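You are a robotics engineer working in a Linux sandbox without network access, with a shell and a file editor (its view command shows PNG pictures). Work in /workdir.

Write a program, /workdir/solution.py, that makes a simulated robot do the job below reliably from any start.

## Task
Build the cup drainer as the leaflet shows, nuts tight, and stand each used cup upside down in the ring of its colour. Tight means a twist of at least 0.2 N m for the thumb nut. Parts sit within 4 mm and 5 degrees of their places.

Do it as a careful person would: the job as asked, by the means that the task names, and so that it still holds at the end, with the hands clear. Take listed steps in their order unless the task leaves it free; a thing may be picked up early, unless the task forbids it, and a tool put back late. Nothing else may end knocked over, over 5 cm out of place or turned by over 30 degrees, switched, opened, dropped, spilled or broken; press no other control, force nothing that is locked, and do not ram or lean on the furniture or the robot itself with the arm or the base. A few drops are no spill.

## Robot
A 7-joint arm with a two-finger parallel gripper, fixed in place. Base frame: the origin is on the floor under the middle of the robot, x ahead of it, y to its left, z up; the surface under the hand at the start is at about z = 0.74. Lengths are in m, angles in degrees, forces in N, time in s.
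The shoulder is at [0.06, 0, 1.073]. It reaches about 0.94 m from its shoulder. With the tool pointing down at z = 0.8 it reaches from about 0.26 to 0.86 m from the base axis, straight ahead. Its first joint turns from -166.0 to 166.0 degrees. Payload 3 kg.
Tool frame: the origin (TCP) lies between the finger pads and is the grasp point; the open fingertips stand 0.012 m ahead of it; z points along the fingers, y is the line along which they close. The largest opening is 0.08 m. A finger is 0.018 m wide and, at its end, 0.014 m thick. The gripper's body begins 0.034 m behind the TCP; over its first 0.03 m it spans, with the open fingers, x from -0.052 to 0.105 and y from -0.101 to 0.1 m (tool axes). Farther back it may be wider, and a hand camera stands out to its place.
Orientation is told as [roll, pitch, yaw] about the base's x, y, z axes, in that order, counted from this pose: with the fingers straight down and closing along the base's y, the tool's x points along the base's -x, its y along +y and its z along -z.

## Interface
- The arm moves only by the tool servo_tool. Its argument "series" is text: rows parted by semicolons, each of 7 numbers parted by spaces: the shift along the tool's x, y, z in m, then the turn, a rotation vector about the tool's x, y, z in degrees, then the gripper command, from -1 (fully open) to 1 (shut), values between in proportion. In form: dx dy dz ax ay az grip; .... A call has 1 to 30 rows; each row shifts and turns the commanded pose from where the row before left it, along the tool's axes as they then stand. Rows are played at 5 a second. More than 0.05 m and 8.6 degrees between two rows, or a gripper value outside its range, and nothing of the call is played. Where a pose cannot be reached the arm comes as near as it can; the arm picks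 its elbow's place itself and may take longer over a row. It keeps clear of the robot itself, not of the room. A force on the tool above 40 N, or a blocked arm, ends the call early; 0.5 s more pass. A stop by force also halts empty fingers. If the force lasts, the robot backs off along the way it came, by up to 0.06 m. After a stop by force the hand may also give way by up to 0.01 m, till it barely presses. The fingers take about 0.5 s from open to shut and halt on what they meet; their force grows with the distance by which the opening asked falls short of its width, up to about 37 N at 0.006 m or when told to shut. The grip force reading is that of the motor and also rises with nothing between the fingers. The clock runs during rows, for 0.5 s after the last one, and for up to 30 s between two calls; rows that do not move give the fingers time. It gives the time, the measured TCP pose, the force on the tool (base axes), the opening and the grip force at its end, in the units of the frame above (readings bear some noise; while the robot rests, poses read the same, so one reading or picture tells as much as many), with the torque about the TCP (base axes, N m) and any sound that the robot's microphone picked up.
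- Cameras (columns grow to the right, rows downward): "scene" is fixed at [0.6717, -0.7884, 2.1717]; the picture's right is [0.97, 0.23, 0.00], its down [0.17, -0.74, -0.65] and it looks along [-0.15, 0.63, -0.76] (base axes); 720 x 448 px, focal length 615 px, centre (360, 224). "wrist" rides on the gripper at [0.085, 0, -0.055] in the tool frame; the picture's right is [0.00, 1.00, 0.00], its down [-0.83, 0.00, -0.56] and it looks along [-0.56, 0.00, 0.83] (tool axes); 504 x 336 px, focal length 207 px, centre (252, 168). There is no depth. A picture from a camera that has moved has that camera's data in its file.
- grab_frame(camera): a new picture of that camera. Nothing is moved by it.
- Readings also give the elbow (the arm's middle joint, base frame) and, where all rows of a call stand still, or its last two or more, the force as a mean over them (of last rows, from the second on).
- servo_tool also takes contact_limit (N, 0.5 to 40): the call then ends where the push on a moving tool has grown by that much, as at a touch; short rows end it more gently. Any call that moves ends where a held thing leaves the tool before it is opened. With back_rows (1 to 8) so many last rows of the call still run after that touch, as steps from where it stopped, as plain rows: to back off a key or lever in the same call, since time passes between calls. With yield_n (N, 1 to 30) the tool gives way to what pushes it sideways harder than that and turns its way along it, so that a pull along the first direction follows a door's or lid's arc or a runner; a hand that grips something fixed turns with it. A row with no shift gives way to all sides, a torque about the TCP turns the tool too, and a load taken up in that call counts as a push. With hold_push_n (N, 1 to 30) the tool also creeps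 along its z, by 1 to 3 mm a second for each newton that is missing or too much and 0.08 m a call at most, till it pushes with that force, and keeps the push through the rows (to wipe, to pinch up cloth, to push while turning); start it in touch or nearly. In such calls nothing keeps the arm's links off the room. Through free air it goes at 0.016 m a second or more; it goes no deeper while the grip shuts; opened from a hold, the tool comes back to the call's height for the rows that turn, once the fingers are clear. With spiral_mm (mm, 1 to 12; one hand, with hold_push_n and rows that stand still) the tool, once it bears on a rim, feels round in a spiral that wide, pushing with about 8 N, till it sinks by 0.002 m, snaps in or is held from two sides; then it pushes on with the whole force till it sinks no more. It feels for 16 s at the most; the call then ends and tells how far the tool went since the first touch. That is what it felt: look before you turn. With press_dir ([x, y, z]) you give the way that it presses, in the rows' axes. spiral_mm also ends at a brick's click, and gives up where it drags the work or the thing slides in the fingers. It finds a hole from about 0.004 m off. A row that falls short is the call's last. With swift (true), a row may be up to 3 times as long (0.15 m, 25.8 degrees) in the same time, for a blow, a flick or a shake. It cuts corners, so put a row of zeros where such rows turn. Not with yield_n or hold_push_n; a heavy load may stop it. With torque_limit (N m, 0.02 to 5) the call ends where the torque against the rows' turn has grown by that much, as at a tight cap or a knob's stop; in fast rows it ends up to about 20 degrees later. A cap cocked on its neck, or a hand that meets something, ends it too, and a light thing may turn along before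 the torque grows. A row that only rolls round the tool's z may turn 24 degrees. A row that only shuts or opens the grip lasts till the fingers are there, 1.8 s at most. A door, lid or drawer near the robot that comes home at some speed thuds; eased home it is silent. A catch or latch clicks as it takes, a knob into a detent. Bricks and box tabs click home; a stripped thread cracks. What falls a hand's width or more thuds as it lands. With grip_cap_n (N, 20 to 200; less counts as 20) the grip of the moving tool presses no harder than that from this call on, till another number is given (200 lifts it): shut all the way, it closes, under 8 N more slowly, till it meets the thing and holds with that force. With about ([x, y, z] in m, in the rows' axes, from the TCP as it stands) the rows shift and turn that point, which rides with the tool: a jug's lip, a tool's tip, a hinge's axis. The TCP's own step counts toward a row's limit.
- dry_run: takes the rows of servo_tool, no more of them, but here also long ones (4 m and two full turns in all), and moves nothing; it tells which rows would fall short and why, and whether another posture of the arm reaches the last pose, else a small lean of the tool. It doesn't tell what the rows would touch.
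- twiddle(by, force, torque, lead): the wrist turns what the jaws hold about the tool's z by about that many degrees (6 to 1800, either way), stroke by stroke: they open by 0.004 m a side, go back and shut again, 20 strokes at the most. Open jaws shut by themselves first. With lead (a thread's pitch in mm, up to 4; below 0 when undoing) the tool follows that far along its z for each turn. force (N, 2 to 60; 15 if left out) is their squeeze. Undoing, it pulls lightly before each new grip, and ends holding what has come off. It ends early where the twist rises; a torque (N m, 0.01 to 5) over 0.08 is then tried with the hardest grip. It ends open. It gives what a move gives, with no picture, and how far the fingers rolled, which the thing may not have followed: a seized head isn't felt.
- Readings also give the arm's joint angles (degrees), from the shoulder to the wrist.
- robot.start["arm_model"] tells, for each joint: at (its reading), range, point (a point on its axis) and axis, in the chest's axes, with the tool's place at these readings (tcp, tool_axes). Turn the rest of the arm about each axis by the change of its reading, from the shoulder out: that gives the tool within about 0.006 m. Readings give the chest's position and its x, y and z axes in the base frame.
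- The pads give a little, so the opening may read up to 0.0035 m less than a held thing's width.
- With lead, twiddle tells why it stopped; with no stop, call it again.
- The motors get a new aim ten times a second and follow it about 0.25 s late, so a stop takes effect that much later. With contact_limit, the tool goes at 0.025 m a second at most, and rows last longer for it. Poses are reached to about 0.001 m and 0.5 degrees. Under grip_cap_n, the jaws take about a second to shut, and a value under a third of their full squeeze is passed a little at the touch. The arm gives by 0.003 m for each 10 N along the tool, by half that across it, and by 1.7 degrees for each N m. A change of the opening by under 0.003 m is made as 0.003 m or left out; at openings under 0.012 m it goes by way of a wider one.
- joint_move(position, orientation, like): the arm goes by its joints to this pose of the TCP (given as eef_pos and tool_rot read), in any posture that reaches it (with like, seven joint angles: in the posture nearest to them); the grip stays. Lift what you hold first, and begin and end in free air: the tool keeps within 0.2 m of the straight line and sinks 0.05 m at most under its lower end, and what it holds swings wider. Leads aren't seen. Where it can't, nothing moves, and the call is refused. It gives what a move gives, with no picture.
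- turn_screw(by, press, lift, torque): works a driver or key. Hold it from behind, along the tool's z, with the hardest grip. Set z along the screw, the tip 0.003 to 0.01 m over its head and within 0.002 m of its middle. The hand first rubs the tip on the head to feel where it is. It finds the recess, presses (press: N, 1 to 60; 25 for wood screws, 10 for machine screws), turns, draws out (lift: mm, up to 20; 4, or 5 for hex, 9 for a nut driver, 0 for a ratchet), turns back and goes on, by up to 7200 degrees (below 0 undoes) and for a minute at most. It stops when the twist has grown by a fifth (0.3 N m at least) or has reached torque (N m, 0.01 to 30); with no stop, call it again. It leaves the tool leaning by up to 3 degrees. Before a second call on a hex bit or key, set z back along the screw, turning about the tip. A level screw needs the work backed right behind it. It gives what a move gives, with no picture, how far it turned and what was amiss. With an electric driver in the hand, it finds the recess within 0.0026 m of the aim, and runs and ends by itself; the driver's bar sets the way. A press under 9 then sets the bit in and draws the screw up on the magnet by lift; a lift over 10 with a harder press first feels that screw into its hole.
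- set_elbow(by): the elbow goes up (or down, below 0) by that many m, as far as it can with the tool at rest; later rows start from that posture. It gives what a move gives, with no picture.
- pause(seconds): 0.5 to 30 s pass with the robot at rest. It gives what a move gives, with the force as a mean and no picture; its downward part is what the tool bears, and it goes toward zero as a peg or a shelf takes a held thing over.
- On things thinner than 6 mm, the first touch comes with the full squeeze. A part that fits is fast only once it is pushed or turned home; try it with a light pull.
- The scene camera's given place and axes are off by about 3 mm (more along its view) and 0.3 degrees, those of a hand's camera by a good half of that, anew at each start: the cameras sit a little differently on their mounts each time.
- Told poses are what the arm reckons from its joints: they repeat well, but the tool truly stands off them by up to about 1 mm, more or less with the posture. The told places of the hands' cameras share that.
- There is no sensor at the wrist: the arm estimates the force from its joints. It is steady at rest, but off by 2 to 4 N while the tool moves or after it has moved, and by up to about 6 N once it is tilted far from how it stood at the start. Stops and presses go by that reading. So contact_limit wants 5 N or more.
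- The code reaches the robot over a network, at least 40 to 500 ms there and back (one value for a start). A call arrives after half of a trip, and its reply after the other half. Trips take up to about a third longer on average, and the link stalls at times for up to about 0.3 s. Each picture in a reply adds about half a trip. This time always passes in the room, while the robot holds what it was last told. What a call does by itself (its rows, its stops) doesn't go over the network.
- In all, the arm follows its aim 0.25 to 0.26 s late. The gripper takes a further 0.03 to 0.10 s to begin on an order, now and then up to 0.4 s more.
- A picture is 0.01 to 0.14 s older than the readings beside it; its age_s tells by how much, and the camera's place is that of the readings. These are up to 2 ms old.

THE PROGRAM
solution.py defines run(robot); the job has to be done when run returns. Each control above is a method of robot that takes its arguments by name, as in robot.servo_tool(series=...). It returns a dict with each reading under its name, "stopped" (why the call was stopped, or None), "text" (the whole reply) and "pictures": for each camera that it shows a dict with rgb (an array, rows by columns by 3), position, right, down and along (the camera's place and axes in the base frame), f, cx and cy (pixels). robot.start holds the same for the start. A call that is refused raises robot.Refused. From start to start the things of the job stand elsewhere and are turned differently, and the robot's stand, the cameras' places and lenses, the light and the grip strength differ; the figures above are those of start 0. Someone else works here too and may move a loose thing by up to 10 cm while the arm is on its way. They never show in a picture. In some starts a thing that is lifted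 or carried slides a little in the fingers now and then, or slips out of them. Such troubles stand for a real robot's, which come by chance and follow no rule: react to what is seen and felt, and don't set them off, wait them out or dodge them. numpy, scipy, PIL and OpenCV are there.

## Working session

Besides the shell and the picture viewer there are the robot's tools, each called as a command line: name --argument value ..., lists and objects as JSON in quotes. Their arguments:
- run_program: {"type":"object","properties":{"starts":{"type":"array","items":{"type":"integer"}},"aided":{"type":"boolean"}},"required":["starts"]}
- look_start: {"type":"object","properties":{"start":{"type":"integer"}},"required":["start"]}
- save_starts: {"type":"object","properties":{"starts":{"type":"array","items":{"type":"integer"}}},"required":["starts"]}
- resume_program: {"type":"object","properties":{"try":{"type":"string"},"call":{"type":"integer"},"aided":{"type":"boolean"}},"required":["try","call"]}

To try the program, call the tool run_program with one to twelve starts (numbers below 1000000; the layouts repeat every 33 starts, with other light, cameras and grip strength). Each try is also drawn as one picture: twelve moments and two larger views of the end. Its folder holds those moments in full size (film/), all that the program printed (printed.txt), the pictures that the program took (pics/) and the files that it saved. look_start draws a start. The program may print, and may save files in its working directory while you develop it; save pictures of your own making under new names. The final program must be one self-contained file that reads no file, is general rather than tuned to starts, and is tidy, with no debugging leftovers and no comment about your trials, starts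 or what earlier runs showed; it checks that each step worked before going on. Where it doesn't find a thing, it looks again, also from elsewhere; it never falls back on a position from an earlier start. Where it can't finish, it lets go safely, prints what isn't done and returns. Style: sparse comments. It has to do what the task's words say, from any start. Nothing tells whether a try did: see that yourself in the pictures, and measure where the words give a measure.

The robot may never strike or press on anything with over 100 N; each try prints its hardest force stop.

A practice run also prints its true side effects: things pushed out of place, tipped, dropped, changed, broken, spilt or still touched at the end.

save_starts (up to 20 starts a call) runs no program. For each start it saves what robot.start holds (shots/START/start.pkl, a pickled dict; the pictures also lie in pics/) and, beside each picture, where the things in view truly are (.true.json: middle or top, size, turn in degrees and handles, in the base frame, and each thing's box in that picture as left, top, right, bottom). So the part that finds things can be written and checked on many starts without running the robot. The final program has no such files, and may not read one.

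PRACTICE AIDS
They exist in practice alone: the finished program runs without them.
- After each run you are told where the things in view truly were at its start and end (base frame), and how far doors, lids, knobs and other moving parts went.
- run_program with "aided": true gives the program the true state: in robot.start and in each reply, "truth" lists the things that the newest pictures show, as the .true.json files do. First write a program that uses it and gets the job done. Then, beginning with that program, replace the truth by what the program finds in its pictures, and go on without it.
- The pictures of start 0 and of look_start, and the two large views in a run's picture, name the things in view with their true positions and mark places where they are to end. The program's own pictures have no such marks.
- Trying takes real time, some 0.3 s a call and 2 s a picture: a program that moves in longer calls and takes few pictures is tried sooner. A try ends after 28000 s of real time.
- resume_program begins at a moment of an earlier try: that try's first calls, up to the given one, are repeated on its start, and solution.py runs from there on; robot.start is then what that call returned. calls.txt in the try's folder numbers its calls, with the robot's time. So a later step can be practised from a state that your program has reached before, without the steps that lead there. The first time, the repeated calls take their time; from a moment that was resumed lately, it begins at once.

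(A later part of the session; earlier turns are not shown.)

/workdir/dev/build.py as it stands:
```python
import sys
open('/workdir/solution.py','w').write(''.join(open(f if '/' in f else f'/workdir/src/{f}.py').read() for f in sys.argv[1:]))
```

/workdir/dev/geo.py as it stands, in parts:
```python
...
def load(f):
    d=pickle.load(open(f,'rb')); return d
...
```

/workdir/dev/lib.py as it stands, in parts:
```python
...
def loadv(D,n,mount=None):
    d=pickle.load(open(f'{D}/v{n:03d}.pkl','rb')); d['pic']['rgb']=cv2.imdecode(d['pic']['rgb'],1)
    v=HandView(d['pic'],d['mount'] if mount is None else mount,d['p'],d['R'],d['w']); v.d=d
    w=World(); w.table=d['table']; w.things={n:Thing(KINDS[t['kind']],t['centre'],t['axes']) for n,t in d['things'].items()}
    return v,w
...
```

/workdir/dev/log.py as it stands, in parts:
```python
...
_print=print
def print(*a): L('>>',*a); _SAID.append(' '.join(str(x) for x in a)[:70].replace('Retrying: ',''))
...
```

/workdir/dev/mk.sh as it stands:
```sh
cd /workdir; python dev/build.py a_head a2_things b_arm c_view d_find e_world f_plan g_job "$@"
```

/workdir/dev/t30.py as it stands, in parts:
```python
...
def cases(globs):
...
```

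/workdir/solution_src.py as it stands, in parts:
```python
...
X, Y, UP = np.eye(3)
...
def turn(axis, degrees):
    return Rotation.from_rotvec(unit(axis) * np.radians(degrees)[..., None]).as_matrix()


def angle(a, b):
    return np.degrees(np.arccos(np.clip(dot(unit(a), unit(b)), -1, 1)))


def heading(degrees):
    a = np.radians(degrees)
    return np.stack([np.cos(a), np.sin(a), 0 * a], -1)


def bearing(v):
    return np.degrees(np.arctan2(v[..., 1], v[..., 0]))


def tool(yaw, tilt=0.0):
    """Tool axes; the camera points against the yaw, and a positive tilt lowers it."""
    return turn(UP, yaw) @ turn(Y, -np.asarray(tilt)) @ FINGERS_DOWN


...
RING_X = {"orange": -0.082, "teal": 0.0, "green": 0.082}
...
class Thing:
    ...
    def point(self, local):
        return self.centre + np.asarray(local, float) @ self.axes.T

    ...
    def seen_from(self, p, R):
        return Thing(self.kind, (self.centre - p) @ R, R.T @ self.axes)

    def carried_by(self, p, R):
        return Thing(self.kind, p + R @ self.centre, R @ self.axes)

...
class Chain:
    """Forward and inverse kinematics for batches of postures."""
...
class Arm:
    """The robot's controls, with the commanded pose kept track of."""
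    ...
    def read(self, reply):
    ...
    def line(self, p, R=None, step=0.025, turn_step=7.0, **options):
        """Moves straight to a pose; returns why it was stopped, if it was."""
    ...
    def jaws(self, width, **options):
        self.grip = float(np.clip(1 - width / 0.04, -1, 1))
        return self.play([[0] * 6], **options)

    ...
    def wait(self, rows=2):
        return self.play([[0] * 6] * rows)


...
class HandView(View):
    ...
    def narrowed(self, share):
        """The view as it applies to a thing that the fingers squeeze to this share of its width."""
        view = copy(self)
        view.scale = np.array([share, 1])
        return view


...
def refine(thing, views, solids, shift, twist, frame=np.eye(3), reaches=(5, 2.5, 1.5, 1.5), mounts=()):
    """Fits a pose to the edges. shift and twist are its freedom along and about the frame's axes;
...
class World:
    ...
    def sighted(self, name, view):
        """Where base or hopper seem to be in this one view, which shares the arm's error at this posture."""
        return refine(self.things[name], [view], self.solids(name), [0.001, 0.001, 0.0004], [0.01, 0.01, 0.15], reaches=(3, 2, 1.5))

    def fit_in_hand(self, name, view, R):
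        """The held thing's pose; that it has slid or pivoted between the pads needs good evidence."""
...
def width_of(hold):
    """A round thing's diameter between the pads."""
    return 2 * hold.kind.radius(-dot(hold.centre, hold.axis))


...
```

```bash
cd /workdir; cat dev/t30.py; echo ------; cat dev/log.py; echo -----; cat dev/lib.py; echo ----; cat dev/x11.py; ls runs | tail -30
```

```text
exec(open('/workdir/dev/lib.py').read())
import re
def cases(globs):
  for D in sorted(sum([glob.glob('runs/'+g) for g in globs],[])):
    if not os.path.exists(D+'/log.txt'): continue
    L=open(D+'/log.txt').read()
    for m in re.finditer(r'put hopper \[\s*(\S+)\s+\S+\s+0.04\s*\] tilt180\n((?:  .*\n)+)',L):
        b=m.group(2); l=re.search(r'left v(\d+)',b); hs=re.findall(r'hold v(\d+)',b)
        if not l or len(hs)<2: continue
        x=float(m.group(1)); col=min(RING_X,key=lambda c:abs(RING_X[c]-x))
        V=[loadv(D,int(n)) for n in (hs[-2],hs[-1],l.group(1))]
        T=[[t for t in v.d['truth'] if col in t['name']] for v,w in V]; h=[t for v,w in V for t in v.d['truth'] if 'hopper' in t['name']]
        if all(T) and h and T[2][0]['tilt']>175: yield D[5:]+' '+col[:3]+' v'+hs[-2],x,V,[t[0] for t in T],h[0]
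if __name__=='__main__':
  rows=[]
  for tag,x,V,T,h in cases(sys.argv[1:]):
    (v1,w1),(v2,w2),(v3,w3)=V; name=v1.d['held']; R=v2.d['R']; c=[np.array(t['centre']) for t in T]
    t0=w1.things[name]; hold=t0.seen_from(v1.d['p'],v1.d['R']); vv=v1.narrowed(min(1,v1.d['w']/width_of(hold)))
    t=refine(w1.fit_in_hand(name,vv,v1.d['R']),[vv],[],[0.002,0.001,0.002],[3,3,1.5],v1.d['R']); hs=t.seen_from(v1.d['p'],v1.d['R'])
    hop=refine(w1.things['hopper'],[v1],w1.solids('hopper'),[0.003,0.003,0.0004],[0.01,0.01,0.3],reaches=(4,2,1.5))
    ring=np.array(h['centre'])+x*heading(h['yaw'])
    rows.append(np.r_[(t0.centre-c[0])@R,(t.centre-c[0])@R,(c[2]-c[1])@R,((hop.point([x,0,0])-ring)@R)[:2],((w1.things['hopper'].point([x,0,0])-ring)@R)[:2],hs.axis[0]*0.0573,v1.mount[:3]]*1e3)
  R=np.array(rows); print('prior xyz | fit xyz | release xyz | hopfit xy | hop xy| lean | mount'); print(R.mean(0).round(1)); print(R.std(0).round(1))
------


# ================= development logging =================
import pickle, time, traceback, zlib
np.set_printoptions(precision=4,suppress=True,linewidth=200)
_LOG=[]; _T0=time.process_time(); _N=[0]; _CALLS=[0]; _TR=[[]]
def L(*a): _LOG.append(' '.join(str(x) for x in a))
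def _terr(c,T=None):
    T=_TR[0] if T is None else T
    k=c.kind; Ls=[t for t in T if k.name in t['name']]
    if not Ls: return '-'
    mid=c.centre-c.axis*(0.017 if k is HOPPER else k.collar/2)
    t=min(Ls,key=lambda t:norm(mid-t['centre'])); e=(mid-t['centre'])*1000
    return '('+' '.join(f'{v:.1f}' for v in e)+')'+(f" {c.tilt:.0f}/{t['tilt']}" if c.tilt>1 or t['tilt'] else '')+(f" y{(bearing(c.axes[:,0])-t['yaw']+180)%360-180:.1f}" if k is HOPPER else '')
def _d(t): return {'kind':t.kind.name,'centre':t.centre,'axes':t.axes}
class _Robot:
    def __init__(s,r): s.r=r; s.start=r.start; s.Refused=r.Refused; s.t=0
    def __getattr__(s,n):
        def f(**k):
            try: d=getattr(s.r,n)(**k)
            except s.r.Refused as e: L('  REFUSED',n,str(e)[:150]); raise
            _CALLS[0]+=1; s.t=d.get('time_s',s.t)
            if n=='grab_frame': _TR[0]=d.get('truth') or []; s.pic=d['pictures'][k['camera']]
            if d.get('stopped') and 'changed by as much' not in d['stopped']: L('  STOP',n,d['stopped'][:150])
            if n=='twiddle': L('  twiddle',d['fingers rolled'],d['strokes'],d['eef_pos'],d['tool_rot'],d['ft_torque'])
            if 'spiral_mm' in k: L('  spiral',d['time_s'],d['eef_pos'])
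            if n!='grab_frame':
                for l in d['text'].split('\n'):
                    if l and not l.startswith(('time_s','eef_pos','tool_rot','contact_force','ft_torque','grip_width','gripper_force','joint angles','elbow','chest','mean force','fingers rolled','strokes','stopped','joints allow')): L('  TEXT',n,l[:200])
            return d
        return f
def _wrap(cls,name,pre=None,post=None):
    old=getattr(cls,name)
    def new(s,*a,**k):
        if pre: pre(s,*a,**k)
        r=old(s,*a,**k)
        if post: post(s,r,*a,**k)
        return r
    setattr(cls,name,new)
def _look(s,v):
    import sys
    a=s.arm; _N[0]+=1; v.n=_N[0]; pic=dict(s.robot.pic); pic['rgb']=cv2.imencode('.png',np.asarray(pic['rgb']))[1]
    pickle.dump({'pic':pic,'p':a.p,'R':a.R,'q':a.q,'w':a.width,'truth':_TR[0],'things':{n:_d(t) for n,t in s.world.things.items()},'table':s.world.table,'held':s.held,'mount':s.mount.copy(),'by':sys._getframe(2).f_code.co_name,'call':_CALLS[0]},open(f'v{_N[0]:03d}.pkl','wb'))
_wrap(Job,'look',post=_look)
def _hd(s): return f'[c{_CALLS[0]} v{_N[0]} t{s.robot.t:.0f} cpu{time.process_time()-_T0:.0f}]'
def _ev(s,n,V): return '%.2f/%.1f'%s.world.evidence(n,V)+' a%.2f'%agreement(s.world.things[n],V,s.world.solids(n))
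_wrap(Job,'find',post=lambda s,r,n,V,near=None,least=0: L(' find',n,r,_ev(s,n,V) if r else '',_terr(s.world.things[n],sum([getattr(v,'T',[]) for v in V],[])) if r else ''))
_wrap(Job,'look',post=lambda s,v: setattr(v,'T',_TR[0]))
_wrap(Job,'search',pre=lambda s,n: L(_hd(s),'SEARCH',n))
_wrap(Job,'fetch',pre=lambda s,n,g: L(_hd(s),'FETCH',n,'' if g else 'BLOCKER'))
_wrap(Job,'tighten',pre=lambda s,n,g: L(_hd(s),'tighten',n),post=lambda s,r,n,g: L(' tightened',s.world.things[n].centre,_terr(s.world.things[n])))
def _pose(R): return f'yaw{bearing(-R[:,0]):.0f} tilt{angle(R[:,2],-UP)*np.sign(-R[2,0]):.0f} roll{angle(R[:,1],UP)-90:.0f}'
def _hs(h): return f'{(h.centre*1e3).round(1)} lean{np.degrees(np.arctan2(-h.axis[0],-h.axis[2])):.1f} side{np.degrees(h.axis[1]):.1f}'
_wrap(Job,'take',pre=lambda s,n,h,a,l: L(_hd(s),'take',_hs(h),_pose(a.R),f'cost{a.cost:.1f} q',a.q.round().astype(int)))
_wrap(Job,'watch',post=lambda s,r,n: L('  watch',f'v{_N[0]}',_ev(s,n,s.views[n][-1:]),_terr(s.world.things[n]),'ALONE' if len(s.views[n])==1 else ''))
_wrap(World,'fit_in_hand',pre=lambda s,n,v,R: setattr(s,'hv',v))
_wrap(Job,'watch_hold',post=lambda s,v: L('  hold',f'v{_N[0]}',_ev(s,s.held,[s.world.hv]),_hs(s.hold),'w',s.arm.width,s.arm.squeeze,_terr(s.world.things[s.held])))
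_wrap(Job,'put',pre=lambda s,g: L(_hd(s),'put',g.on,g.pose.centre.round(3),f'tilt{g.pose.tilt:.0f}'))
_wrap(World,'sighted',post=lambda s,r,n,v: L('  sighted',n,((r.centre-s.things[n].centre)*1e3).round(1),f'{bearing(r.axes[:,0])-bearing(s.things[n].axes[:,0]):.2f}'))
_wrap(Job,'lower',post=lambda s,r,p,g: L('  lower',r,((s.arm.p-p)*1e3).round(1),_pose(s.arm.R)))
_wrap(Arm,'jaws',post=lambda s,r,w,**k: L('  jaws',f'{w*1e3:.1f}',s.width,s.squeeze) if s.squeeze>1.5 and w>0.03 else 0)
_wrap(Job,'set_down',pre=lambda s: L(_hd(s),'SET DOWN'))
_wrap(Job,'let_go',pre=lambda s,pl: setattr(s,'lg',s.held),post=lambda s,r,pl: L('  left',f'v{_N[0]}',_ev(s,s.lg,s.views[s.lg][-1:]),'off',((s.world.things[s.lg].centre-pl.centre)*1e3).round(1),_terr(s.world.things[s.lg])))
_wrap(Job,'look_round',post=lambda s,r,p,y: setattr(s,'lr',r))
_wrap(Job,'inspect',pre=lambda s: L(_hd(s),'inspect'),post=lambda s,r: L(' inspected',*[f'{n[:3]} {_ev(s,n,s.lr)}{_terr(s.world.things[n])};' for n in s.placed]))
_print=print
def print(*a): L('>>',*a); _SAID.append(' '.join(str(x) for x in a)[:70].replace('Retrying: ',''))
_SAID=[]
_run=run
def run(robot):
    r=_Robot(robot); P=robot.start['pictures']
    pickle.dump({'pic':dict(P['scene']),'truth':robot.start.get('truth')},open('scene.pkl','wb'))
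    try: _run(r)
    except Exception: L(traceback.format_exc()); _print(traceback.format_exc()[-600:])
    L('end',r.t,'cpu',time.process_time()-_T0)
    open('log.txt','w').write('\n'.join(_LOG)+'\n'); _print(' | '.join(f'{x} x{_SAID.count(x)}' for x in dict.fromkeys(_SAID))[-400:])
-----
import pickle,time,sys,json,glob,os
MODS=[f for f in ('a_head','a2_things','b_arm','c_view','d_find','e_world','f_plan','g_job') if os.path.exists(f'/workdir/src/{f}.py')]
exec(compile(''.join(open(f'/workdir/src/{f}.py').read() for f in MODS),'/workdir/solution_src.py','exec'))
open('/workdir/solution_src.py','w').write(''.join(open(f'/workdir/src/{f}.py').read() for f in MODS))
np.set_printoptions(precision=4,suppress=True,linewidth=200)
def loadrun(D):
    ms,mw=np.zeros(6),np.zeros(6); sc=pickle.load(open(D+'/scene.pkl','rb')); V=[View(sc['pic'],ms)]; T=list(sc['truth'])
    for f in sorted(glob.glob(D+'/v*.pkl')):
        d=pickle.load(open(f,'rb')); V.append(HandView(d['pic'],mw,d['p'],d['R'],0.08)); T+=d['truth']
    T=list({(t['name'],tuple(t['centre'])):t for t in T}.values())
    return V,T,ms,mw
RUNS=['/workdir/runs/014_start0']+[d for d in sorted(glob.glob('/workdir/runs/015_start*')) if '14' not in d[-2:]]
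def terr(c,T):
    k=c.kind; L=[t for t in T if k.name in t['name']]
    if not L: return 'no truth'
    mid=c.centre-c.axis*(0.017 if k is HOPPER else k.collar/2)
    t=min(L,key=lambda t:norm(mid-t['centre'])); e=(mid-t['centre'])*1000
    return f"{e.round().astype(int)}".replace('  ',' ')+(f" {c.tilt:.0f}/{t['tilt']}" if abs(c.tilt-t['tilt'])>1 else '')+(f" y{(bearing(c.axes[:,0])-t['yaw']+180)%360-180:.1f}" if k is HOPPER else '')
KINDS={k.name:k for k in [BASE,HOPPER,LEAFLET,PEG_BOARD,BEAKER,SPACER,NUT]+CUPS}
def loadv(D,n,mount=None):
    d=pickle.load(open(f'{D}/v{n:03d}.pkl','rb')); d['pic']['rgb']=cv2.imdecode(d['pic']['rgb'],1)
    v=HandView(d['pic'],d['mount'] if mount is None else mount,d['p'],d['R'],d['w']); v.d=d
    w=World(); w.table=d['table']; w.things={n:Thing(KINDS[t['kind']],t['centre'],t['axes']) for n,t in d['things'].items()}
    return v,w
def draw(v,things,sc=1.0):
    im=cv2.resize(np.ascontiguousarray(v.d['pic']['rgb'][...,::-1]),None,fx=sc,fy=sc,interpolation=cv2.INTER_CUBIC if sc>1 else cv2.INTER_AREA)
    for t in things:
        if t.kind in (LEAFLET,PEG_BOARD): continue
        for c,p,_ in edges(t,v.at):
            for u in (v.pixels(p)+0.5)*sc-0.5: cv2.circle(im,tuple(np.rint(u).astype(int).tolist()),0 if sc<1.5 else 1,(255,0,255),-1)
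    return im
def sheet(ims,cols,out='/workdir/view/a.png'):
    ims=ims+[0*ims[0]]*(-len(ims)%cols); cv2.imwrite(out,np.vstack([np.hstack(ims[i:i+cols]) for i in range(0,len(ims),cols)]))
def layout(s):
    d=pickle.load(open('/workdir/dev/worlds.pkl','rb'))[s]; w=World(); w.table=d['table']; w.mailer=d['mailer']
    w.things={n:Thing(KINDS[t['kind']],t['centre'],t['axes']) for n,t in d['things'].items()}
    return w,Chain(pickle.load(open(f'/workdir/shots/{s}/start.pkl','rb')))
----
Chain.__init__=lambda s,st: None
def run(robot):
    out=[]; ims=[]
    arm=Arm(robot); arm.grip=1-0.0447/0.04
    def tr(tag):
        d=robot.grab_frame(camera='wrist'); t=[t for t in d['truth'] if 'teal' in t['name']][0]; r=arm.reply
        out.append(f"{tag} {t['centre']} y{t['yaw']} t{t['tilt']} {t['foot_top_z']} w{arm.width} s{arm.squeeze}"); ims.append(cv2.resize(np.array(d['pictures']['wrist']['rgb'])[90:320,172:332,::-1],None,fx=2,fy=2,interpolation=cv2.INTER_CUBIC)); return t
    tr('start')
    arm.aim=arm.p-0.0013*UP; arm.line(arm.p+0.0015*UP); tr('eased')
    for w in (0.0478,0.051,0.0542):
        arm.jaws(w); tr(str(w))
    cv2.imwrite('steps.png',np.hstack(ims))
    _print('\n'.join(out))
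023_start22
023_start8
024_start8
025_start1
025_start2
025_start8
026_start1
026_start16
026_start8
027_start2
027_start8
028_start14
029_start14
030_start2
031_start1
032_start2
033_start1
034_start14
035_start0
035_start1
035_start14
035_start3
035_start4
035_start5
035_start7
035_start8
036_start1
037_start1
038_start1
039_start1
```

```bash
cd /workdir; cat > dev/t31.py <<'EOF'
exec(open('/workdir/dev/t30.py').read().split("if __name__")[0])
from multiprocessing import Pool
def one(c):
    tag,x,V,T,h=c
    (v1,w1),(v2,w2),(v3,w3)=V; name=v1.d['held']; R=v2.d['R']; c=[np.array(t['centre']) for t in T]
    t0=w1.things[name]; hold=t0.seen_from(v1.d['p'],v1.d['R']); vv=v1.narrowed(min(1,v1.d['w']/width_of(hold)))
    ring=np.array(h['centre'])+x*heading(h['yaw'])
    fh=w1.fit_in_hand(name,vv,v1.d['R'])
    est={'prior':t0,'fih':fh}
    for k,(sh,tw) in {'free':([0.002,0.001,0.002],[3,3,1.5]),'tight':([0.001,0.0005,0.001],[2,1,1]),'mid':([0.001,0.001,0.001],[3,2,1]),'side':([0.0005,0.0005,0.0005],[3,0.5,1])}.items():
        est[k]=refine(fh,[vv],[],sh,tw,v1.d['R'])
    hops={'survey':w1.things['hopper'],'sighted':w1.sighted('hopper',v1)}
    out={}
    for k,t in est.items():
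        m=t.seen_from(v1.d['p'],v1.d['R']).carried_by(v2.d['p'],R); m=m.centre+0.04*m.axis
        for j,hp in hops.items(): out[k,j]=(((m-hp.point([x,0,0]))-(c[2]-ring))@R)[:2]*1e3
    out['true','off']=((c[2]-ring)@R)[:2]*1e3
    return tag,out,_pose(R),hold
def _pose(R): return f'tilt{angle(R[:,2],-UP)*np.sign(-R[2,0]):.0f} roll{angle(R[:,1],UP)-90:.0f}'
C=list(cases(sys.argv[1:]))
with Pool(8) as P: res=P.map(one,C)
for k in res[0][1]:
    E=np.array([r[1][k] for r in res]); print(k,E.mean(0).round(2),E.std(0).round(2),np.abs(E-E.mean(0)).max(0).round(1))
for tag,o,p,h in res: print(tag,p,(h.centre*1e3).round(0),o['true','off'].round(1),o['prior','survey'].round(1),o['free','sighted'].round(1),o['mid','survey'].round(1))
EOF
nproc; python dev/t31.py '023_*' '035_*'
```

```text
2multiprocessing.pool.RemoteTraceback: 
"""
Traceback (most recent call last):
  File "/workdir/dev/t31.py", line 8, in one
    fh=w1.fit_in_hand(name,vv,v1.d['R'])
  File "/workdir/solution_src.py", line 906, in fit_in_hand
    return max([thing] + [refine(start, [view], [], [0.002, 0.001, 0.002], [1.5, 3, 1.5], R) for start in starts], key=worth)
  File "/workdir/solution_src.py", line 902, in worth
    merit = self.merit(name, [view], pose)
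  File "/workdir/solution_src.py", line 857, in merit
    return (self.evidence(name, views, thing)[0] + 2 * agreement(thing, views, self.solids(name))) / 3
            ~~~~~~~~~~~~~^^^^^^^^^^^^^^^^^^^^
  File "/workdir/solution_src.py", line 818, in evidence
    return evidence(thing or self.things[name], views, self.solids(name), slack)
                                                       ~~~~~~~~~~~^^^^^^
  File "/workdir/solution_src.py", line 807, in solids
    solids = [solid for name, thing in self.things.items() if name not in without for solid in thing.solids()]
                                                                                               ~~~~~~~~~~~~^^
  File "/workdir/solution_src.py", line 167, in solids
    return [post(0, 0, -kind.height / 2, kind.height / 2, (kind.foot + wide) / 2, (wide - kind.foot) / kind.height)]
                                                                                  ~~~~~~~~~~~~~~~~~~~^~~~~~~~~~~~~
ZeroDivisionError: float division by zero
"""

The above exception was the direct cause of the following exception:

Traceback (most recent call last):
  File "/workdir/dev/t31.py", line 21, in <module>
    with Pool(8) as P: res=P.map(one,C)
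                           ~~~~~^^^^^^^
ZeroDivisionError: float division by zero
```

```bash
cd /workdir; sed -i 's/^with Pool(8) as P: res=P.map(one,C)/res=[one(c) for c in C]/' dev/t31.py; python dev/t31.py '023_*' '035_*'
```

```text
('prior', 'survey') [-0.41  0.15] [1.3  1.27] [3.6 2.5]
('prior', 'sighted') [-0.83  0.11] [1.25 1.29] [3.5 2.6]
('fih', 'survey') [-0.58  0.02] [1.29 1.45] [3.5 3.3]
('fih', 'sighted') [-1.01 -0.02] [1.27 1.48] [3.3 3. ]
('free', 'survey') [-1.21 -0.36] [1.25 1.28] [3.2 2.4]
('free', 'sighted') [-1.64 -0.4 ] [1.29 1.33] [3.5 2.3]
('tight', 'survey') [-0.91 -0.21] [1.16 1.29] [3.1 2.4]
('tight', 'sighted') [-1.33 -0.25] [1.15 1.34] [3.1 2.3]
('mid', 'survey') [-1.05 -0.37] [1.17 1.28] [2.8 2.4]
('mid', 'sighted') [-1.48 -0.41] [1.17 1.33] [3.1 2.4]
('side', 'survey') [-0.74 -0.12] [1.24 1.39] [3.3 2.4]
('side', 'sighted') [-1.17 -0.16] [1.21 1.43] [3.1 2.4]
('true', 'off') [ 0.92 -0.24] [1.28 1.46] [3.2 3.3]
023_start1 gre v92 tilt-1 roll0 [ 1.  0. 25.] [0.7 1.3] [-0.1 -1.2] [-1.5 -2.2] [-1.3 -2.4]
023_start13 tea v63 tilt-4 roll-2 [-1. -0. 25.] [3.8 2.1] [-4.1 -2.3] [-4.  -2.1] [-3.9 -2.2]
023_start13 gre v79 tilt-2 roll-1 [-3. -0. 25.] [3.  0.9] [-2.7 -1.7] [-2.9 -1.5] [-2.6 -1.6]
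023_start13 ora v99 tilt-2 roll-2 [-1. -0. 25.] [1.7 1.6] [-1.8 -1.7] [-1.7 -1.8] [-1.6 -2. ]
023_start15 gre v66 tilt-2 roll-2 [-0. -0. 25.] [0.4 0.6] [-0.4  0.4] [-2.3 -2.4] [-1.5 -2.2]
023_start15 ora v85 tilt-1 roll-1 [-1. -1. 25.] [2.1 0.4] [-1.5 -1.1] [-2.6 -2.1] [-1.8 -2.1]
023_start15 tea v101 tilt-2 roll-2 [ 1. -0. 25.] [2.5 1.3] [-0.3 -0. ] [-2.6 -2.2] [-2.3 -1.9]
023_start16 gre v75 tilt0 roll0 [-0.  0. 26.] [ 1.2 -0.6] [-1.5 -0.2] [-1.5  1.1] [-1.7  0.8]
023_start16 ora v98 tilt0 roll0 [-0. -0. 26.] [ 0.3 -0.9] [-0.4  0.9] [-1.4  1.3] [-1.1  1.2]
023_start16 tea v117 tilt0 roll0 [-0. -0. 25.] [ 0.6 -0.9] [-0.2  0. ] [-0.9  0.4] [-0.6  0.4]
023_start2 gre v63 tilt-2 roll-1 [-1. -0. 25.] [1.7 0.6] [-1.6 -0.6] [-2.4 -0.9] [-2.1 -0.6]
023_start2 tea v82 tilt0 roll0 [-0. -0. 25.] [ 0.1 -2.1] [0.5 1.7] [-0.3 -1. ] [-0. -1.]
023_start2 ora v101 tilt2 roll-1 [ 0. -1. 24.] [0.4 1.4] [ 0.9 -0.1] [-1.2 -1.1] [-0.1 -0.8]
023_start22 tea v83 tilt-0 roll0 [-0. -0. 26.] [ 1.  -0.4] [-1.   0.6] [-2.3  0.8] [-2.   0.7]
023_start22 gre v105 tilt-1 roll0 [-1. -0. 27.] [ 2.6 -0.2] [-2.4  0.6] [-2.3  0.8] [-2.5  0.5]
023_start22 ora v124 tilt1 roll1 [-0.  0. 27.] [ 0.9 -0.9] [-0.7  0.9] [-1.5  1.1] [-1.3  1.2]
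023_start8 gre v197 tilt0 roll0 [-0. -0. 26.] [-2.3 -2.8] [1.7 2.6] [1.9 1.2] [1.7 1.1]
035_start0 ora v72 tilt0 roll0 [ 0. -0. 25.] [-0.4 -2.6] [0.9 2.7] [-1.4 -0.4] [-0.5  0. ]
035_start0 gre v105 tilt-2 roll-2 [ 0.  0. 25.] [0.2 2. ] [ 1.9 -1.2] [ 0.1 -2.7] [ 0.8 -2.2]
035_start0 tea v124 tilt-1 roll0 [-0. -0. 25.] [ 0.3 -0.5] [ 0.4 -0. ] [-0.8 -0.3] [-0.3 -0.4]
035_start1 gre v63 tilt-0 roll0 [ 1. -0. 25.] [ 0.1 -0. ] [-0.1  0. ] [-0.6  0.5] [-0.7  0.2]
035_start1 ora v79 tilt0 roll0 [-0. -0. 26.] [-0.7 -1.7] [0.6 1.5] [1.3 1.6] [1.5 1.4]
035_start14 gre v85 tilt-1 roll0 [-1. -0. 25.] [ 2.1 -0.4] [-1.3 -0.1] [-2.3 -0.4] [-1.7 -0.1]
035_start14 tea v101 tilt-0 roll0 [-1. -0. 25.] [0.6 0.9] [-0.1 -1.2] [-2.  -1.1] [-0.7 -1.1]
035_start14 ora v117 tilt-1 roll-0 [ 0.  0. 25.] [1.8 0.2] [-1.  -0.6] [-4.2 -0.5] [-1.2 -1.1]
035_start3 tea v70 tilt-3 roll2 [-0.  0. 26.] [ 2.7 -3.6] [0.3 1.6] [-3.7  1.7] [-2.5  2.1]
035_start3 gre v89 tilt0 roll0 [ 0. -0. 24.] [-1.2 -0.1] [ 1.  -0.3] [-2.2 -0.5] [-1.2 -0.2]
035_start3 ora v115 tilt0 roll0 [ 0.  0. 25.] [-0.8 -1.3] [1.1 0.9] [-2.6 -0.7] [-0.8 -0.2]
035_start4 ora v88 tilt0 roll0 [-0.  0. 26.] [-0.4 -2.5] [0.8 2. ] [-0.5  1.9] [0.1 1.9]
035_start4 gre v107 tilt0 roll0 [-0.  0. 26.] [ 1.2 -0.9] [-1.5  0.8] [-2.2 -0.5] [-1.9 -0.2]
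035_start4 tea v126 tilt-1 roll-0 [-1. -1. 25.] [3.1 1.7] [-2.8 -1.9] [-3.2 -1.4] [-2.7 -1.1]
035_start5 gre v79 tilt-2 roll-2 [-0. -1. 24.] [1.9 1.6] [-1.1 -1.8] [-1.9 -2.1] [-1.1 -2.1]
035_start5 ora v95 tilt-0 roll0 [-0.  0. 25.] [0.1 0. ] [0.  0.1] [-0.8  0.9] [0.2 0.9]
035_start5 tea v114 tilt-0 roll0 [ 0. -0. 25.] [ 1.4 -0.6] [-0.3  0.5] [-1.6  0.6] [-0.8  0.5]
035_start7 gre v72 tilt0 roll0 [-0.  0. 25.] [ 0.1 -2.2] [0.2 1.7] [-0.1  1.5] [0.1 1.3]
035_start7 ora v88 tilt-1 roll-1 [-0.  0. 25.] [0.3 1.4] [0.9 0.8] [-0.2 -1.6] [ 0.2 -1.5]
035_start7 tea v104 tilt0 roll-0 [-0.  0. 25.] [ 0.8 -1.5] [0.3 1.5] [-2.  -0.7] [-1.1 -0.8]
```

```bash
cd /workdir; cat > dev/t32.py <<'EOF'
exec(open('/workdir/dev/t30.py').read().split("if __name__")[0])
for tag,x,V,T,h in cases(sys.argv[1:]):
    R=V[1][0].d['R']; ring=np.array(h['centre'])+x*heading(h['yaw'])
    print(tag,[( ((np.array(t['centre'])-ring)@R*1e3).round(1)[:2].tolist(),t['centre'][2],t['tilt']) for t in T],h['yaw'],h['tilt'])
print(T[2],h)
EOF
python dev/t32.py '023_*' '035_*'
```

```text
023_start1 gre v92 [([1.0, 1.2], 0.945, 179), ([0.7, 1.3], 0.917, 180), ([0.7, 1.3], 0.917, 180)] -45.0 0
023_start13 tea v63 [([5.1, 3.2], 0.945, 179), ([3.8, 2.1], 0.917, 179), ([3.8, 2.1], 0.917, 180)] -45.0 0
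023_start13 gre v79 [([5.1, 3.1], 0.946, 178), ([5.0, 1.4], 0.918, 179), ([3.0, 0.9], 0.917, 179)] -45.0 0
023_start13 ora v99 [([3.5, 2.5], 0.946, 179), ([2.7, 1.7], 0.917, 179), ([1.7, 1.6], 0.917, 180)] -45.0 0
023_start15 gre v66 [([0.4, 1.4], 0.946, 177), ([0.4, 0.6], 0.917, 179), ([0.4, 0.6], 0.917, 180)] -45.0 0
023_start15 ora v85 [([2.1, 1.8], 0.945, 178), ([2.1, 0.4], 0.918, 178), ([2.1, 0.4], 0.917, 180)] -45.0 0
023_start15 tea v101 [([2.3, 2.4], 0.946, 177), ([1.8, 2.6], 0.917, 179), ([2.5, 1.3], 0.917, 180)] -45.0 0
023_start16 gre v75 [([1.1, -0.7], 0.945, 180), ([1.2, -0.6], 0.917, 180), ([1.2, -0.6], 0.917, 180)] -90.0 0
023_start16 ora v98 [([-0.3, 0.0], 0.946, 178), ([-0.2, 0.0], 0.917, 179), ([0.3, -0.9], 0.917, 180)] -90.0 0
023_start16 tea v117 [([-0.3, -0.5], 0.946, 179), ([-0.2, -0.3], 0.917, 180), ([0.6, -0.9], 0.917, 180)] -90.0 0
023_start2 gre v63 [([2.6, 0.9], 0.946, 178), ([1.7, 0.6], 0.917, 179), ([1.7, 0.6], 0.917, 180)] -45.0 0
023_start2 tea v82 [([-0.1, -1.1], 0.946, 176), ([0.1, -2.1], 0.918, 176), ([0.1, -2.1], 0.917, 180)] -45.0 0
023_start2 ora v101 [([0.1, 2.1], 0.945, 178), ([0.5, 3.4], 0.918, 178), ([0.4, 1.4], 0.917, 180)] -45.0 0
023_start22 tea v83 [([1.0, -0.5], 0.945, 180), ([1.0, -0.4], 0.917, 180), ([1.0, -0.4], 0.917, 180)] -90.0 0
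023_start22 gre v105 [([2.4, -0.9], 0.945, 178), ([2.6, -0.2], 0.917, 179), ([2.6, -0.2], 0.917, 180)] -90.0 0
023_start22 ora v124 [([0.8, -1.4], 0.946, 179), ([0.9, -0.9], 0.917, 180), ([0.9, -0.9], 0.917, 180)] -90.0 0
023_start8 gre v197 [([-2.2, -1.8], 0.946, 176), ([-3.2, -1.7], 0.919, 176), ([-2.3, -2.8], 0.917, 180)] -45.0 0
035_start0 ora v72 [([-0.6, -1.4], 0.946, 176), ([-0.6, -1.2], 0.918, 176), ([-0.4, -2.6], 0.917, 180)] -45.0 0
035_start0 gre v105 [([-1.0, 2.5], 0.945, 179), ([-0.2, 1.1], 0.917, 178), ([0.2, 2.0], 0.917, 180)] -45.0 0
035_start0 tea v124 [([0.4, 0.2], 0.946, 179), ([0.2, 0.5], 0.917, 179), ([0.3, -0.5], 0.917, 180)] -45.0 0
035_start1 gre v63 [([0.9, 0.7], 0.945, 180), ([0.1, -0.0], 0.917, 180), ([0.1, -0.0], 0.917, 180)] -45.0 0
035_start1 ora v79 [([-0.6, -0.4], 0.946, 176), ([-0.4, -0.3], 0.918, 176), ([-0.7, -1.7], 0.917, 180)] -45.0 0
035_start14 gre v85 [([2.6, -0.4], 0.946, 179), ([2.1, -0.4], 0.917, 179), ([2.1, -0.4], 0.917, 180)] -45.0 0
035_start14 tea v101 [([0.3, 0.0], 0.945, 179), ([1.1, -0.4], 0.917, 179), ([0.6, 0.9], 0.917, 180)] -45.0 0
035_start14 ora v117 [([1.2, 0.2], 0.947, 179), ([1.8, 0.2], 0.917, 179), ([1.8, 0.2], 0.917, 180)] -45.0 0
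035_start3 tea v70 [([3.6, -3.1], 0.942, 177), ([3.3, -2.8], 0.918, 178), ([2.7, -3.6], 0.917, 180)] -45.0 0
035_start3 gre v89 [([-2.4, 0.8], 0.945, 177), ([-1.2, -0.1], 0.918, 178), ([-1.2, -0.1], 0.917, 180)] -45.0 0
035_start3 ora v115 [([-1.8, 0.5], 0.945, 177), ([-0.3, 0.0], 0.917, 178), ([-0.8, -1.3], 0.917, 180)] -45.0 0
035_start4 ora v88 [([-0.5, -0.4], 0.946, 176), ([-0.3, -0.3], 0.921, 175), ([-0.4, -2.5], 0.917, 180)] -45.0 0
035_start4 gre v107 [([0.3, -1.5], 0.946, 180), ([1.2, -0.9], 0.917, 180), ([1.2, -0.9], 0.917, 180)] -45.0 0
035_start4 tea v126 [([3.7, 1.9], 0.945, 179), ([3.1, 1.7], 0.917, 180), ([3.1, 1.7], 0.917, 180)] -45.0 0
035_start5 gre v79 [([0.8, 3.1], 0.945, 179), ([1.4, 2.5], 0.917, 179), ([1.9, 1.6], 0.917, 180)] -45.0 0
035_start5 ora v95 [([0.4, -1.4], 0.945, 179), ([0.9, -0.5], 0.917, 180), ([0.1, 0.0], 0.917, 180)] -45.0 0
035_start5 tea v114 [([1.1, 0.3], 0.947, 180), ([2.3, -0.2], 0.917, 180), ([1.4, -0.6], 0.917, 180)] -45.0 0
035_start7 gre v72 [([-0.3, -0.0], 0.946, 177), ([0.4, -0.8], 0.917, 177), ([0.1, -2.2], 0.917, 180)] -45.0 0
035_start7 ora v88 [([-0.0, 0.8], 0.946, 177), ([-0.1, 2.3], 0.917, 179), ([0.3, 1.4], 0.917, 180)] -45.0 0
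035_start7 tea v104 [([1.3, -0.1], 0.945, 178), ([1.3, -0.2], 0.918, 178), ([0.8, -1.5], 0.917, 180)] -45.0 0
{'name': 'used teal cup', 'centre': [0.483, 0.325, 0.917], 'size': [0.071, 0.069, 0.08], 'yaw': -94.0, 'tilt': 180, 'foot_top_z': [0.876, 0.957]} {'name': 'drain hopper', 'centre': [0.481, 0.325, 0.86], 'size': [0.32, 0.084, 0.05], 'yaw': -45.0, 'tilt': 0, 'foot_top_z': [0.835, 0.885]}
```

```bash
cd /workdir; cat > dev/t33.py <<'EOF'
exec(open('/workdir/dev/lib.py').read())
for D in sorted(sum([glob.glob('runs/'+g) for g in sys.argv[1:]],[])):
    fs=sorted(glob.glob(D+'/v*.pkl'))[-2:]
    T={}
    for f in fs:
        d=pickle.load(open(f,'rb'))
        for t in d['truth']: T[t['name']]=t
    W=d['things']
    h=[t for n,t in T.items() if 'hopper' in n]; b=[t for n,t in T.items() if 'base' in n]
    if not h: continue
    h=h[0]; A=turn(UP,h['yaw']); o=[]
    for col,x in RING_X.items():
        c=[t for n,t in T.items() if col in n]
        if c: o.append(((np.array(c[0]['centre'])-h['centre'])@A*1e3-[x*1e3,0,0]).round(1)[:2].tolist())
    print(D[5:],h['yaw'],o,'hop-base',((np.array(h['centre'])-b[0]['centre'])@A*1e3).round(1)[:2] if b else '', 'est hop err',((W['hopper']['centre']-h['centre'])@A*1e3).round(1)[:2],'%.2f'%bearing(W['hopper']['axes'][:,0]),'base err',((W['base']['centre']-b[0]['centre'])@A*1e3).round(1)[:2] if b else '','%.2f'%bearing(W['base']['axes'][:,0]))
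EOF
python dev/t33.py '023_*' '035_*'; grep -n "put hopper" -A8 runs/035_start3/log.txt | sed -n 18,60p | cut -c1-170
```

```text
023_start1 -45.0 [[-0.0, 0.0], [-14.8, 13.4], [-0.7, -0.7]] hop-base  est hop err [-0.2  0.5] -44.75 base err  -45.04
023_start13 -45.0 [[-0.0, 0.0], [0.7, -0.7], [2.1, -0.7]] hop-base  est hop err [0.9 0.1] -45.48 base err  -45.08
023_start15 -45.0 [[1.4, 0.0], [0.7, 0.7], [0.7, 0.7]] hop-base  est hop err [ 0.2 -0.5] -45.06 base err  -45.00
023_start16 -90.0 [[1.0, 0.0], [1.0, -0.0], [1.0, -1.0]] hop-base  est hop err [-0.1 -0. ] -90.29 base err  -90.02
023_start2 -45.0 [[0.7, 0.7], [1.4, 1.4], [0.0, -0.0]] hop-base  est hop err [0.2 0.1] -44.98 base err  -44.97
023_start22 -90.0 [[1.0, 0.0], [-0.0, -1.0], [-1.0, -1.0]] hop-base  est hop err [ 0.7 -0.1] -90.26 base err  -90.03
023_start8 -45.0 [[822.3, 3.5], [-6.4, -12.0], [3.6, -0.7]] hop-base  est hop err [ 0.7 -0.9] -45.01 base err  -45.00
035_start0 -45.0 [[-0.7, 2.1], [0.0, 0.0], [0.0, -0.0]] hop-base  est hop err [-1.  -0.1] -44.91 base err  -44.95
035_start1 -45.0 [[-0.0, 1.4], [-14.1, 14.1], [0.0, -0.0]] hop-base  est hop err [-0.4 -0.2] -44.85 base err  -45.01
035_start14 -45.0 [[0.7, -0.7], [0.7, -0.7], [0.7, -0.7]] hop-base  est hop err [-0.8 -0.5] -44.89 base err  -44.87
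035_start3 -45.0 [[-0.0, 1.4], [0.0, 1.4], [-0.7, 0.7]] hop-base  est hop err [ 0.2 -0. ] -45.24 base err  -45.10
035_start4 -45.0 [[0.7, 2.1], [0.7, -2.1], [0.0, -1.4]] hop-base  est hop err [ 0.7 -1.5] -45.26 base err  -44.98
035_start5 -45.0 [[-0.0, 0.0], [1.4, -0.0], [1.4, -0.0]] hop-base  est hop err [-0.2 -0.6] -45.06 base err  -44.90
035_start7 -45.0 [[-0.0, 0.0], [1.4, 1.4], [0.7, 2.1]] hop-base  est hop err [ 0.2 -0.2] -45.25 base err  -44.98
035_start8 -45.0 [[-142.2, 82.7], [340.8, 159.8], [-298.4, -134.4]] hop-base  est hop err [-0.3 -0.2] -45.07 base err  -45.01
95-  left v47 0.52/1.0 a0.84 off [-0.8  0.   0.1] (1.3 -1.9 -0.6)
96-[c248 v47 t493 cpu58] tighten second nut
--
136:[c384 v69 t819 cpu76] put hopper [0.   0.   0.04] tilt180
137-  hold v70 0.78/0.8 a0.63 [-0.3  0.3 29.4] lean177.4 side2.1 w 0.0471 12.5 (0.1 -0.7 -0.6) 177/177
138-  sighted hopper [ 0.7 -0.9 -0.2] 0.02
139-  hold v71 0.81/0.5 a0.58 [-0.3  0.3 29.4] lean177.4 side2.1 w 0.0471 13.2 (0.1 -0.6 -0.6) 180/178
140-  lower True [0.5 0.5 0.4] yaw144 tilt-3 roll2
141-  left v72 0.68/0.5 a0.62 off [ 0.5  0.3 -0. ] (0.3 -1.8 0.1) 180/180
142-[c399 v72 t836 cpu77] FETCH green cup 
143-[c399 v72 t836 cpu79] take [19.2  0.  25.1] lean50.0 side0.0 yaw115 tilt50 roll-0 cost2.9 q [  54   20   10  142  111   38 -158]
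144-  watch v73 0.83/1.0 a0.71 (0.1 -0.1 -0.3) 
--
170:[c486 v88 t956 cpu92] put hopper [0.082 0.    0.04 ] tilt180
171-  hold v89 0.61/0.9 a0.39 [ 0.1 -0.  24.3] lean-180.0 side0.0 w 0.048 16.5 (0.5 -2.1 0.6) 180/177
172-  sighted hopper [-0.1 -0.7  0. ] -0.03
173-  hold v90 0.74/0.5 a0.50 [ 0.1 -0.  24.3] lean-180.0 side0.0 w 0.048 16.2 (0.3 -1.4 -0.4) 180/178
174-  lower True [0.8 0.7 0.2] yaw95 tilt0 roll0
175-  left v91 0.71/0.6 a0.65 off [0.1 0.4 0.1] (-0.3 -1.8 0.4) 180/180
176-[c501 v91 t973 cpu93] FETCH orange cup 
177-[c501 v91 t973 cpu95] take [-21.7   0.   21.5] lean-60.0 side0.0 yaw135 tilt-60 roll-0 cost4.6 q [ 85  54  -7  83 -40  87 -37]
178-  watch v92 0.77/1.0 a0.53 (-0.1 0.0 0.8) 
--
219:[c628 v114 t1146 cpu113] put hopper [-0.082  0.     0.04 ] tilt180
220-  hold v115 0.48/0.9 a0.34 [ 0.   0.  25.4] lean-179.9 side-0.2 w 0.0465 8.4 (1.0 -1.3 0.0) 180/177
221-  sighted hopper [ 0.1 -0.9 -0.1] 0.03
222-  hold v116 0.49/0.5 a0.46 [ 0.  -0.  25.4] lean-179.9 side-0.2 w 0.0462 8.4 (0.8 -0.2 0.3) 180/178
223-  lower True [0.5 0.6 0.2] yaw115 tilt0 roll0
224-  left v117 0.54/0.6 a0.58 off [0.4 0.4 0. ] (-0.3 -1.5 0.1) 180/180
225-[c643 v117 t1164 cpu114] inspect
226- inspected bea 0.00/0.0 a0.00(0.0 0.3 -0.3); fir 0.00/0.0 a0.00(0.3 0.7 0.4); sec 0.00/0.0 a0.00(0.1 -1.0 0.4); hop 0.82/0.9 a0.73(0.1 -0.0 0.3) y-0.3; fir 0.95/1.0 a
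227->> The drainer is built and the cups stand in their rings.
```

```bash
cd /workdir; sed -i 's/^    out={}/    out={}; Rl=tool(bearing(-R[:,0]))/; s/(c\[2\]-ring))@R)/(c[2]-ring))@Rl)/; s/((c\[2\]-ring)@R)/((c[2]-ring)@Rl)/' dev/t31.py; python dev/t31.py '023_*' '035_*' | head -13
```

```text
('prior', 'survey') [0.01 0.46] [1.02 1.03] [2.6 2.2]
('prior', 'sighted') [-0.41  0.42] [0.96 1.06] [2.1 2.3]
('fih', 'survey') [-0.16  0.33] [0.86 0.94] [1.9 2.3]
('fih', 'sighted') [-0.58  0.3 ] [0.82 0.99] [2.2 2.4]
('free', 'survey') [-0.79 -0.05] [0.99 0.79] [2.7 2.4]
('free', 'sighted') [-1.21 -0.09] [1.03 0.86] [3.1 2.2]
('tight', 'survey') [-0.48  0.1 ] [0.81 0.79] [2.4 2.5]
('tight', 'sighted') [-0.91  0.06] [0.79 0.86] [2.7 2.3]
('mid', 'survey') [-0.63 -0.06] [0.85 0.8 ] [2.4 2.4]
('mid', 'sighted') [-1.05 -0.09] [0.85 0.87] [2.7 2.3]
('side', 'survey') [-0.31  0.19] [0.84 0.89] [2.  2.8]
('side', 'sighted') [-0.74  0.15] [0.79 0.96] [2.3 2.7]
('true', 'off') [ 0.49 -0.55] [0.84 0.94] [2.8 2.3]
```

```bash
cd /workdir; cat > dev/t34.py <<'EOF'
exec(open('/workdir/dev/lib.py').read())
import re
for D in ('runs/023_start1','runs/035_start1','runs/023_start8'):
    L=open(D+'/log.txt').read()
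    for m in re.finditer(r'put hopper \[\s*(\S+)\s+\S+\s+0.04\s*\] tilt180\n((?:  .*\n)+)',L):
        if float(m.group(1))!=0: continue
        print(D,'\n',m.group(2))
        for n in re.findall(r'hold v(\d+)',m.group(2)):
            v1,w1=loadv(D,int(n)); name=v1.d['held']; R=v1.d['R']; Rl=tool(bearing(-R[:,0]))
            t0=w1.things[name]; hold=t0.seen_from(v1.d['p'],R); vv=v1.narrowed(min(1,v1.d['w']/width_of(hold)))
            fh=w1.fit_in_hand(name,vv,R); ti=refine(fh,[vv],[],[0.001,0.0005,0.001],[2,1,1],R)
            tt=[t for t in v1.d['truth'] if 'teal' in t['name']][0]; h=[t for t in v1.d['truth'] if 'hopper' in t['name']]
            hp=w1.sighted('hopper',v1).centre
            print(n,*[ (k,(((t.centre-hp)@Rl)[:2]*1e3).round(1),(((t.centre+0.04*t.axis-hp)@Rl)[:2]*1e3).round(1)) for k,t in (('prior',t0),('fih',fh),('tight',ti))],'true',((np.array(tt['centre'])-h[0]['centre'])@Rl*1e3).round(1)[:2] if h else '',tt['tilt'])
EOF
python dev/t34.py | sed 's/array//g'
```

```text
runs/023_start1 
   hold v157 0.62/0.8 a0.65 [-1.8  0.4 27. ] lean177.0 side-0.4 w 0.0454 10.8 (-0.2 4.1 -2.8) 180/176
  sighted hopper [-0.2 -0.2 -0.1] -0.01
  hold v158 0.71/0.5 a0.55 [-1.8  0.4 27. ] lean177.0 side-0.4 w 0.0454 11.0 (-1.0 3.9 -2.3) 180/175
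  lower True [-0.3  0.4  2.9] yaw95 tilt-3 roll-0
  left v159 0.64/0.5 a0.39 off [ 0.4  0.1 -0. ] (0.7 -21.3 14.8) 180/110

157 ('prior', ([-0.3, -0.5]), ([-0.3, -0.6])) ('fih', ([-0.3, -0.5]), ([-0.3, -0.6])) ('tight', ([-0.4, -0.3]), ([-0.4, -0.4])) true [3.  0.3] 176
158 ('prior', ([-0.3,  0.1]), ([-0.4,  0.1])) ('fih', ([-0.3,  0.1]), ([-0.4,  0.1])) ('tight', ([-0.4,  0.4]), ([-0.5,  0.8])) true [3.  0.3] 175
runs/035_start1 
   hold v103 0.71/0.8 a0.64 [-0.2  0.4 27.9] lean179.0 side-0.2 w 0.0462 11.3 (-1.0 0.6 -1.1) 179/179
  sighted hopper [-0.  -0.4 -0.1] 0.01
  hold v104 0.73/0.4 a0.50 [-0.2  0.4 27.9] lean179.0 side-0.2 w 0.046 11.0 (-0.2 1.3 -0.4) 180/178
  lower True [ 0.4 -0.  -1.2] yaw95 tilt-1 roll0
  left v105 0.53/0.6 a0.45 off [ 0.1 -0.2 -0. ] (-0.6 -20.9 12.8) 180/116

103 ('prior', ([ 0.1, -0. ]), ([ 0.1, -0.1])) ('fih', ([-0.2,  0.4]), ([-0.9,  0.2])) ('tight', ([-0.4,  0.4]), ([-1.1,  0.2])) true [1.  0.1] 179
104 ('prior', ([ 0.5, -0.1]), ([ 0.4, -0.2])) ('fih', ([ 0.5, -0.1]), ([ 0.4, -0.2])) ('tight', ([ 0.1, -0.2]), ([-0.3, -1. ])) true [2.  0.2] 178
runs/023_start8 
   hold v224 0.86/0.9 a0.34 [-0.7  0.  25.5] lean-179.8 side-0.1 w 0.0398 10.3 (-1.9 -0.4 -1.3) 180/180
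  sighted hopper [-0.1  0.3 -0.1] -0.02
  hold v225 0.75/0.5 a0.63 [-1.1 -0.6 26.7] lean-179.6 side-0.3 w 0.0398 9.9 (-2.0 -0.2 -2.0) 179/179
  lower True [ 0.   0.5 -1.1] yaw175 tilt0 roll0

224 ('prior', ([-0.5,  0.1]), ([-0.4, -0.2])) ('fih', ([-0.5,  0.1]), ([-0.4, -0.2])) ('tight', ([-0.8, -0.1]), ([-0.7, -0.6])) true [ 1.  -0.1] 180
225 ('prior', ([-0.3, -0.7]), ([-0.2, -1.1])) ('fih', ([-0.8, -1.3]), ([-0.5, -1.8])) ('tight', ([-1. , -1.3]), ([-0.7, -1.8])) true [ 0.9 -1.1] 179
```

```bash
cd /workdir; cat > dev/x12.py <<'EOF'
Chain.__init__=lambda s,st: None
def run(robot):
    out=[]
    arm=Arm(robot); arm.grip=1-0.0447/0.04
    A=turn(UP,-45.)
    def tr():
        d=robot.grab_frame(camera='wrist'); t=[t for t in d['truth'] if 'teal' in t['name']][0]; h=[t for t in d['truth'] if 'hopper' in t['name']][0]
        return (np.array(t['centre'])-h['centre'])*[1,1,0],t
    R=tool(95.); z=arm.p[2]+0.0008
    for want in [(0,0),(3,0),(-3,0),(0,3),(0,-3),(4,0),(0,4),(-4,0),(0,-4),(3,1.5),(1.5,-3),(-2.5,-2.5),(2.5,2.5),(-2.5,2.5)]:
        arm.line(arm.aim+0.003*UP,R); off,t=tr()
        p=arm.aim+A@np.r_[want,0]*1e-3-off; arm.line(p,R); p=np.r_[p[:2],z]; arm.line(p,R,step=0.002); o1,t1=tr()
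        arm.jaws(0.062); arm.wait(4); o2,t2=tr()
        out.append(f"{want} held {(o1@A*1e3)[:2].round(1)} t{t1['tilt']} z{t1['centre'][2]} -> {(o2@A*1e3)[:2].round(1)} t{t2['tilt']} z{t2['centre'][2]}")
        if t2['tilt']<170: break
        arm.line(arm.aim+o2-o1,R); arm.jaws(0.062,grip_cap_n=20); arm.jaws(0.0447); arm.wait()
    _print('\n'.join(out))
EOF
sh dev/mk.sh dev/log.py dev/x12.py
```

```text
(no output)
```

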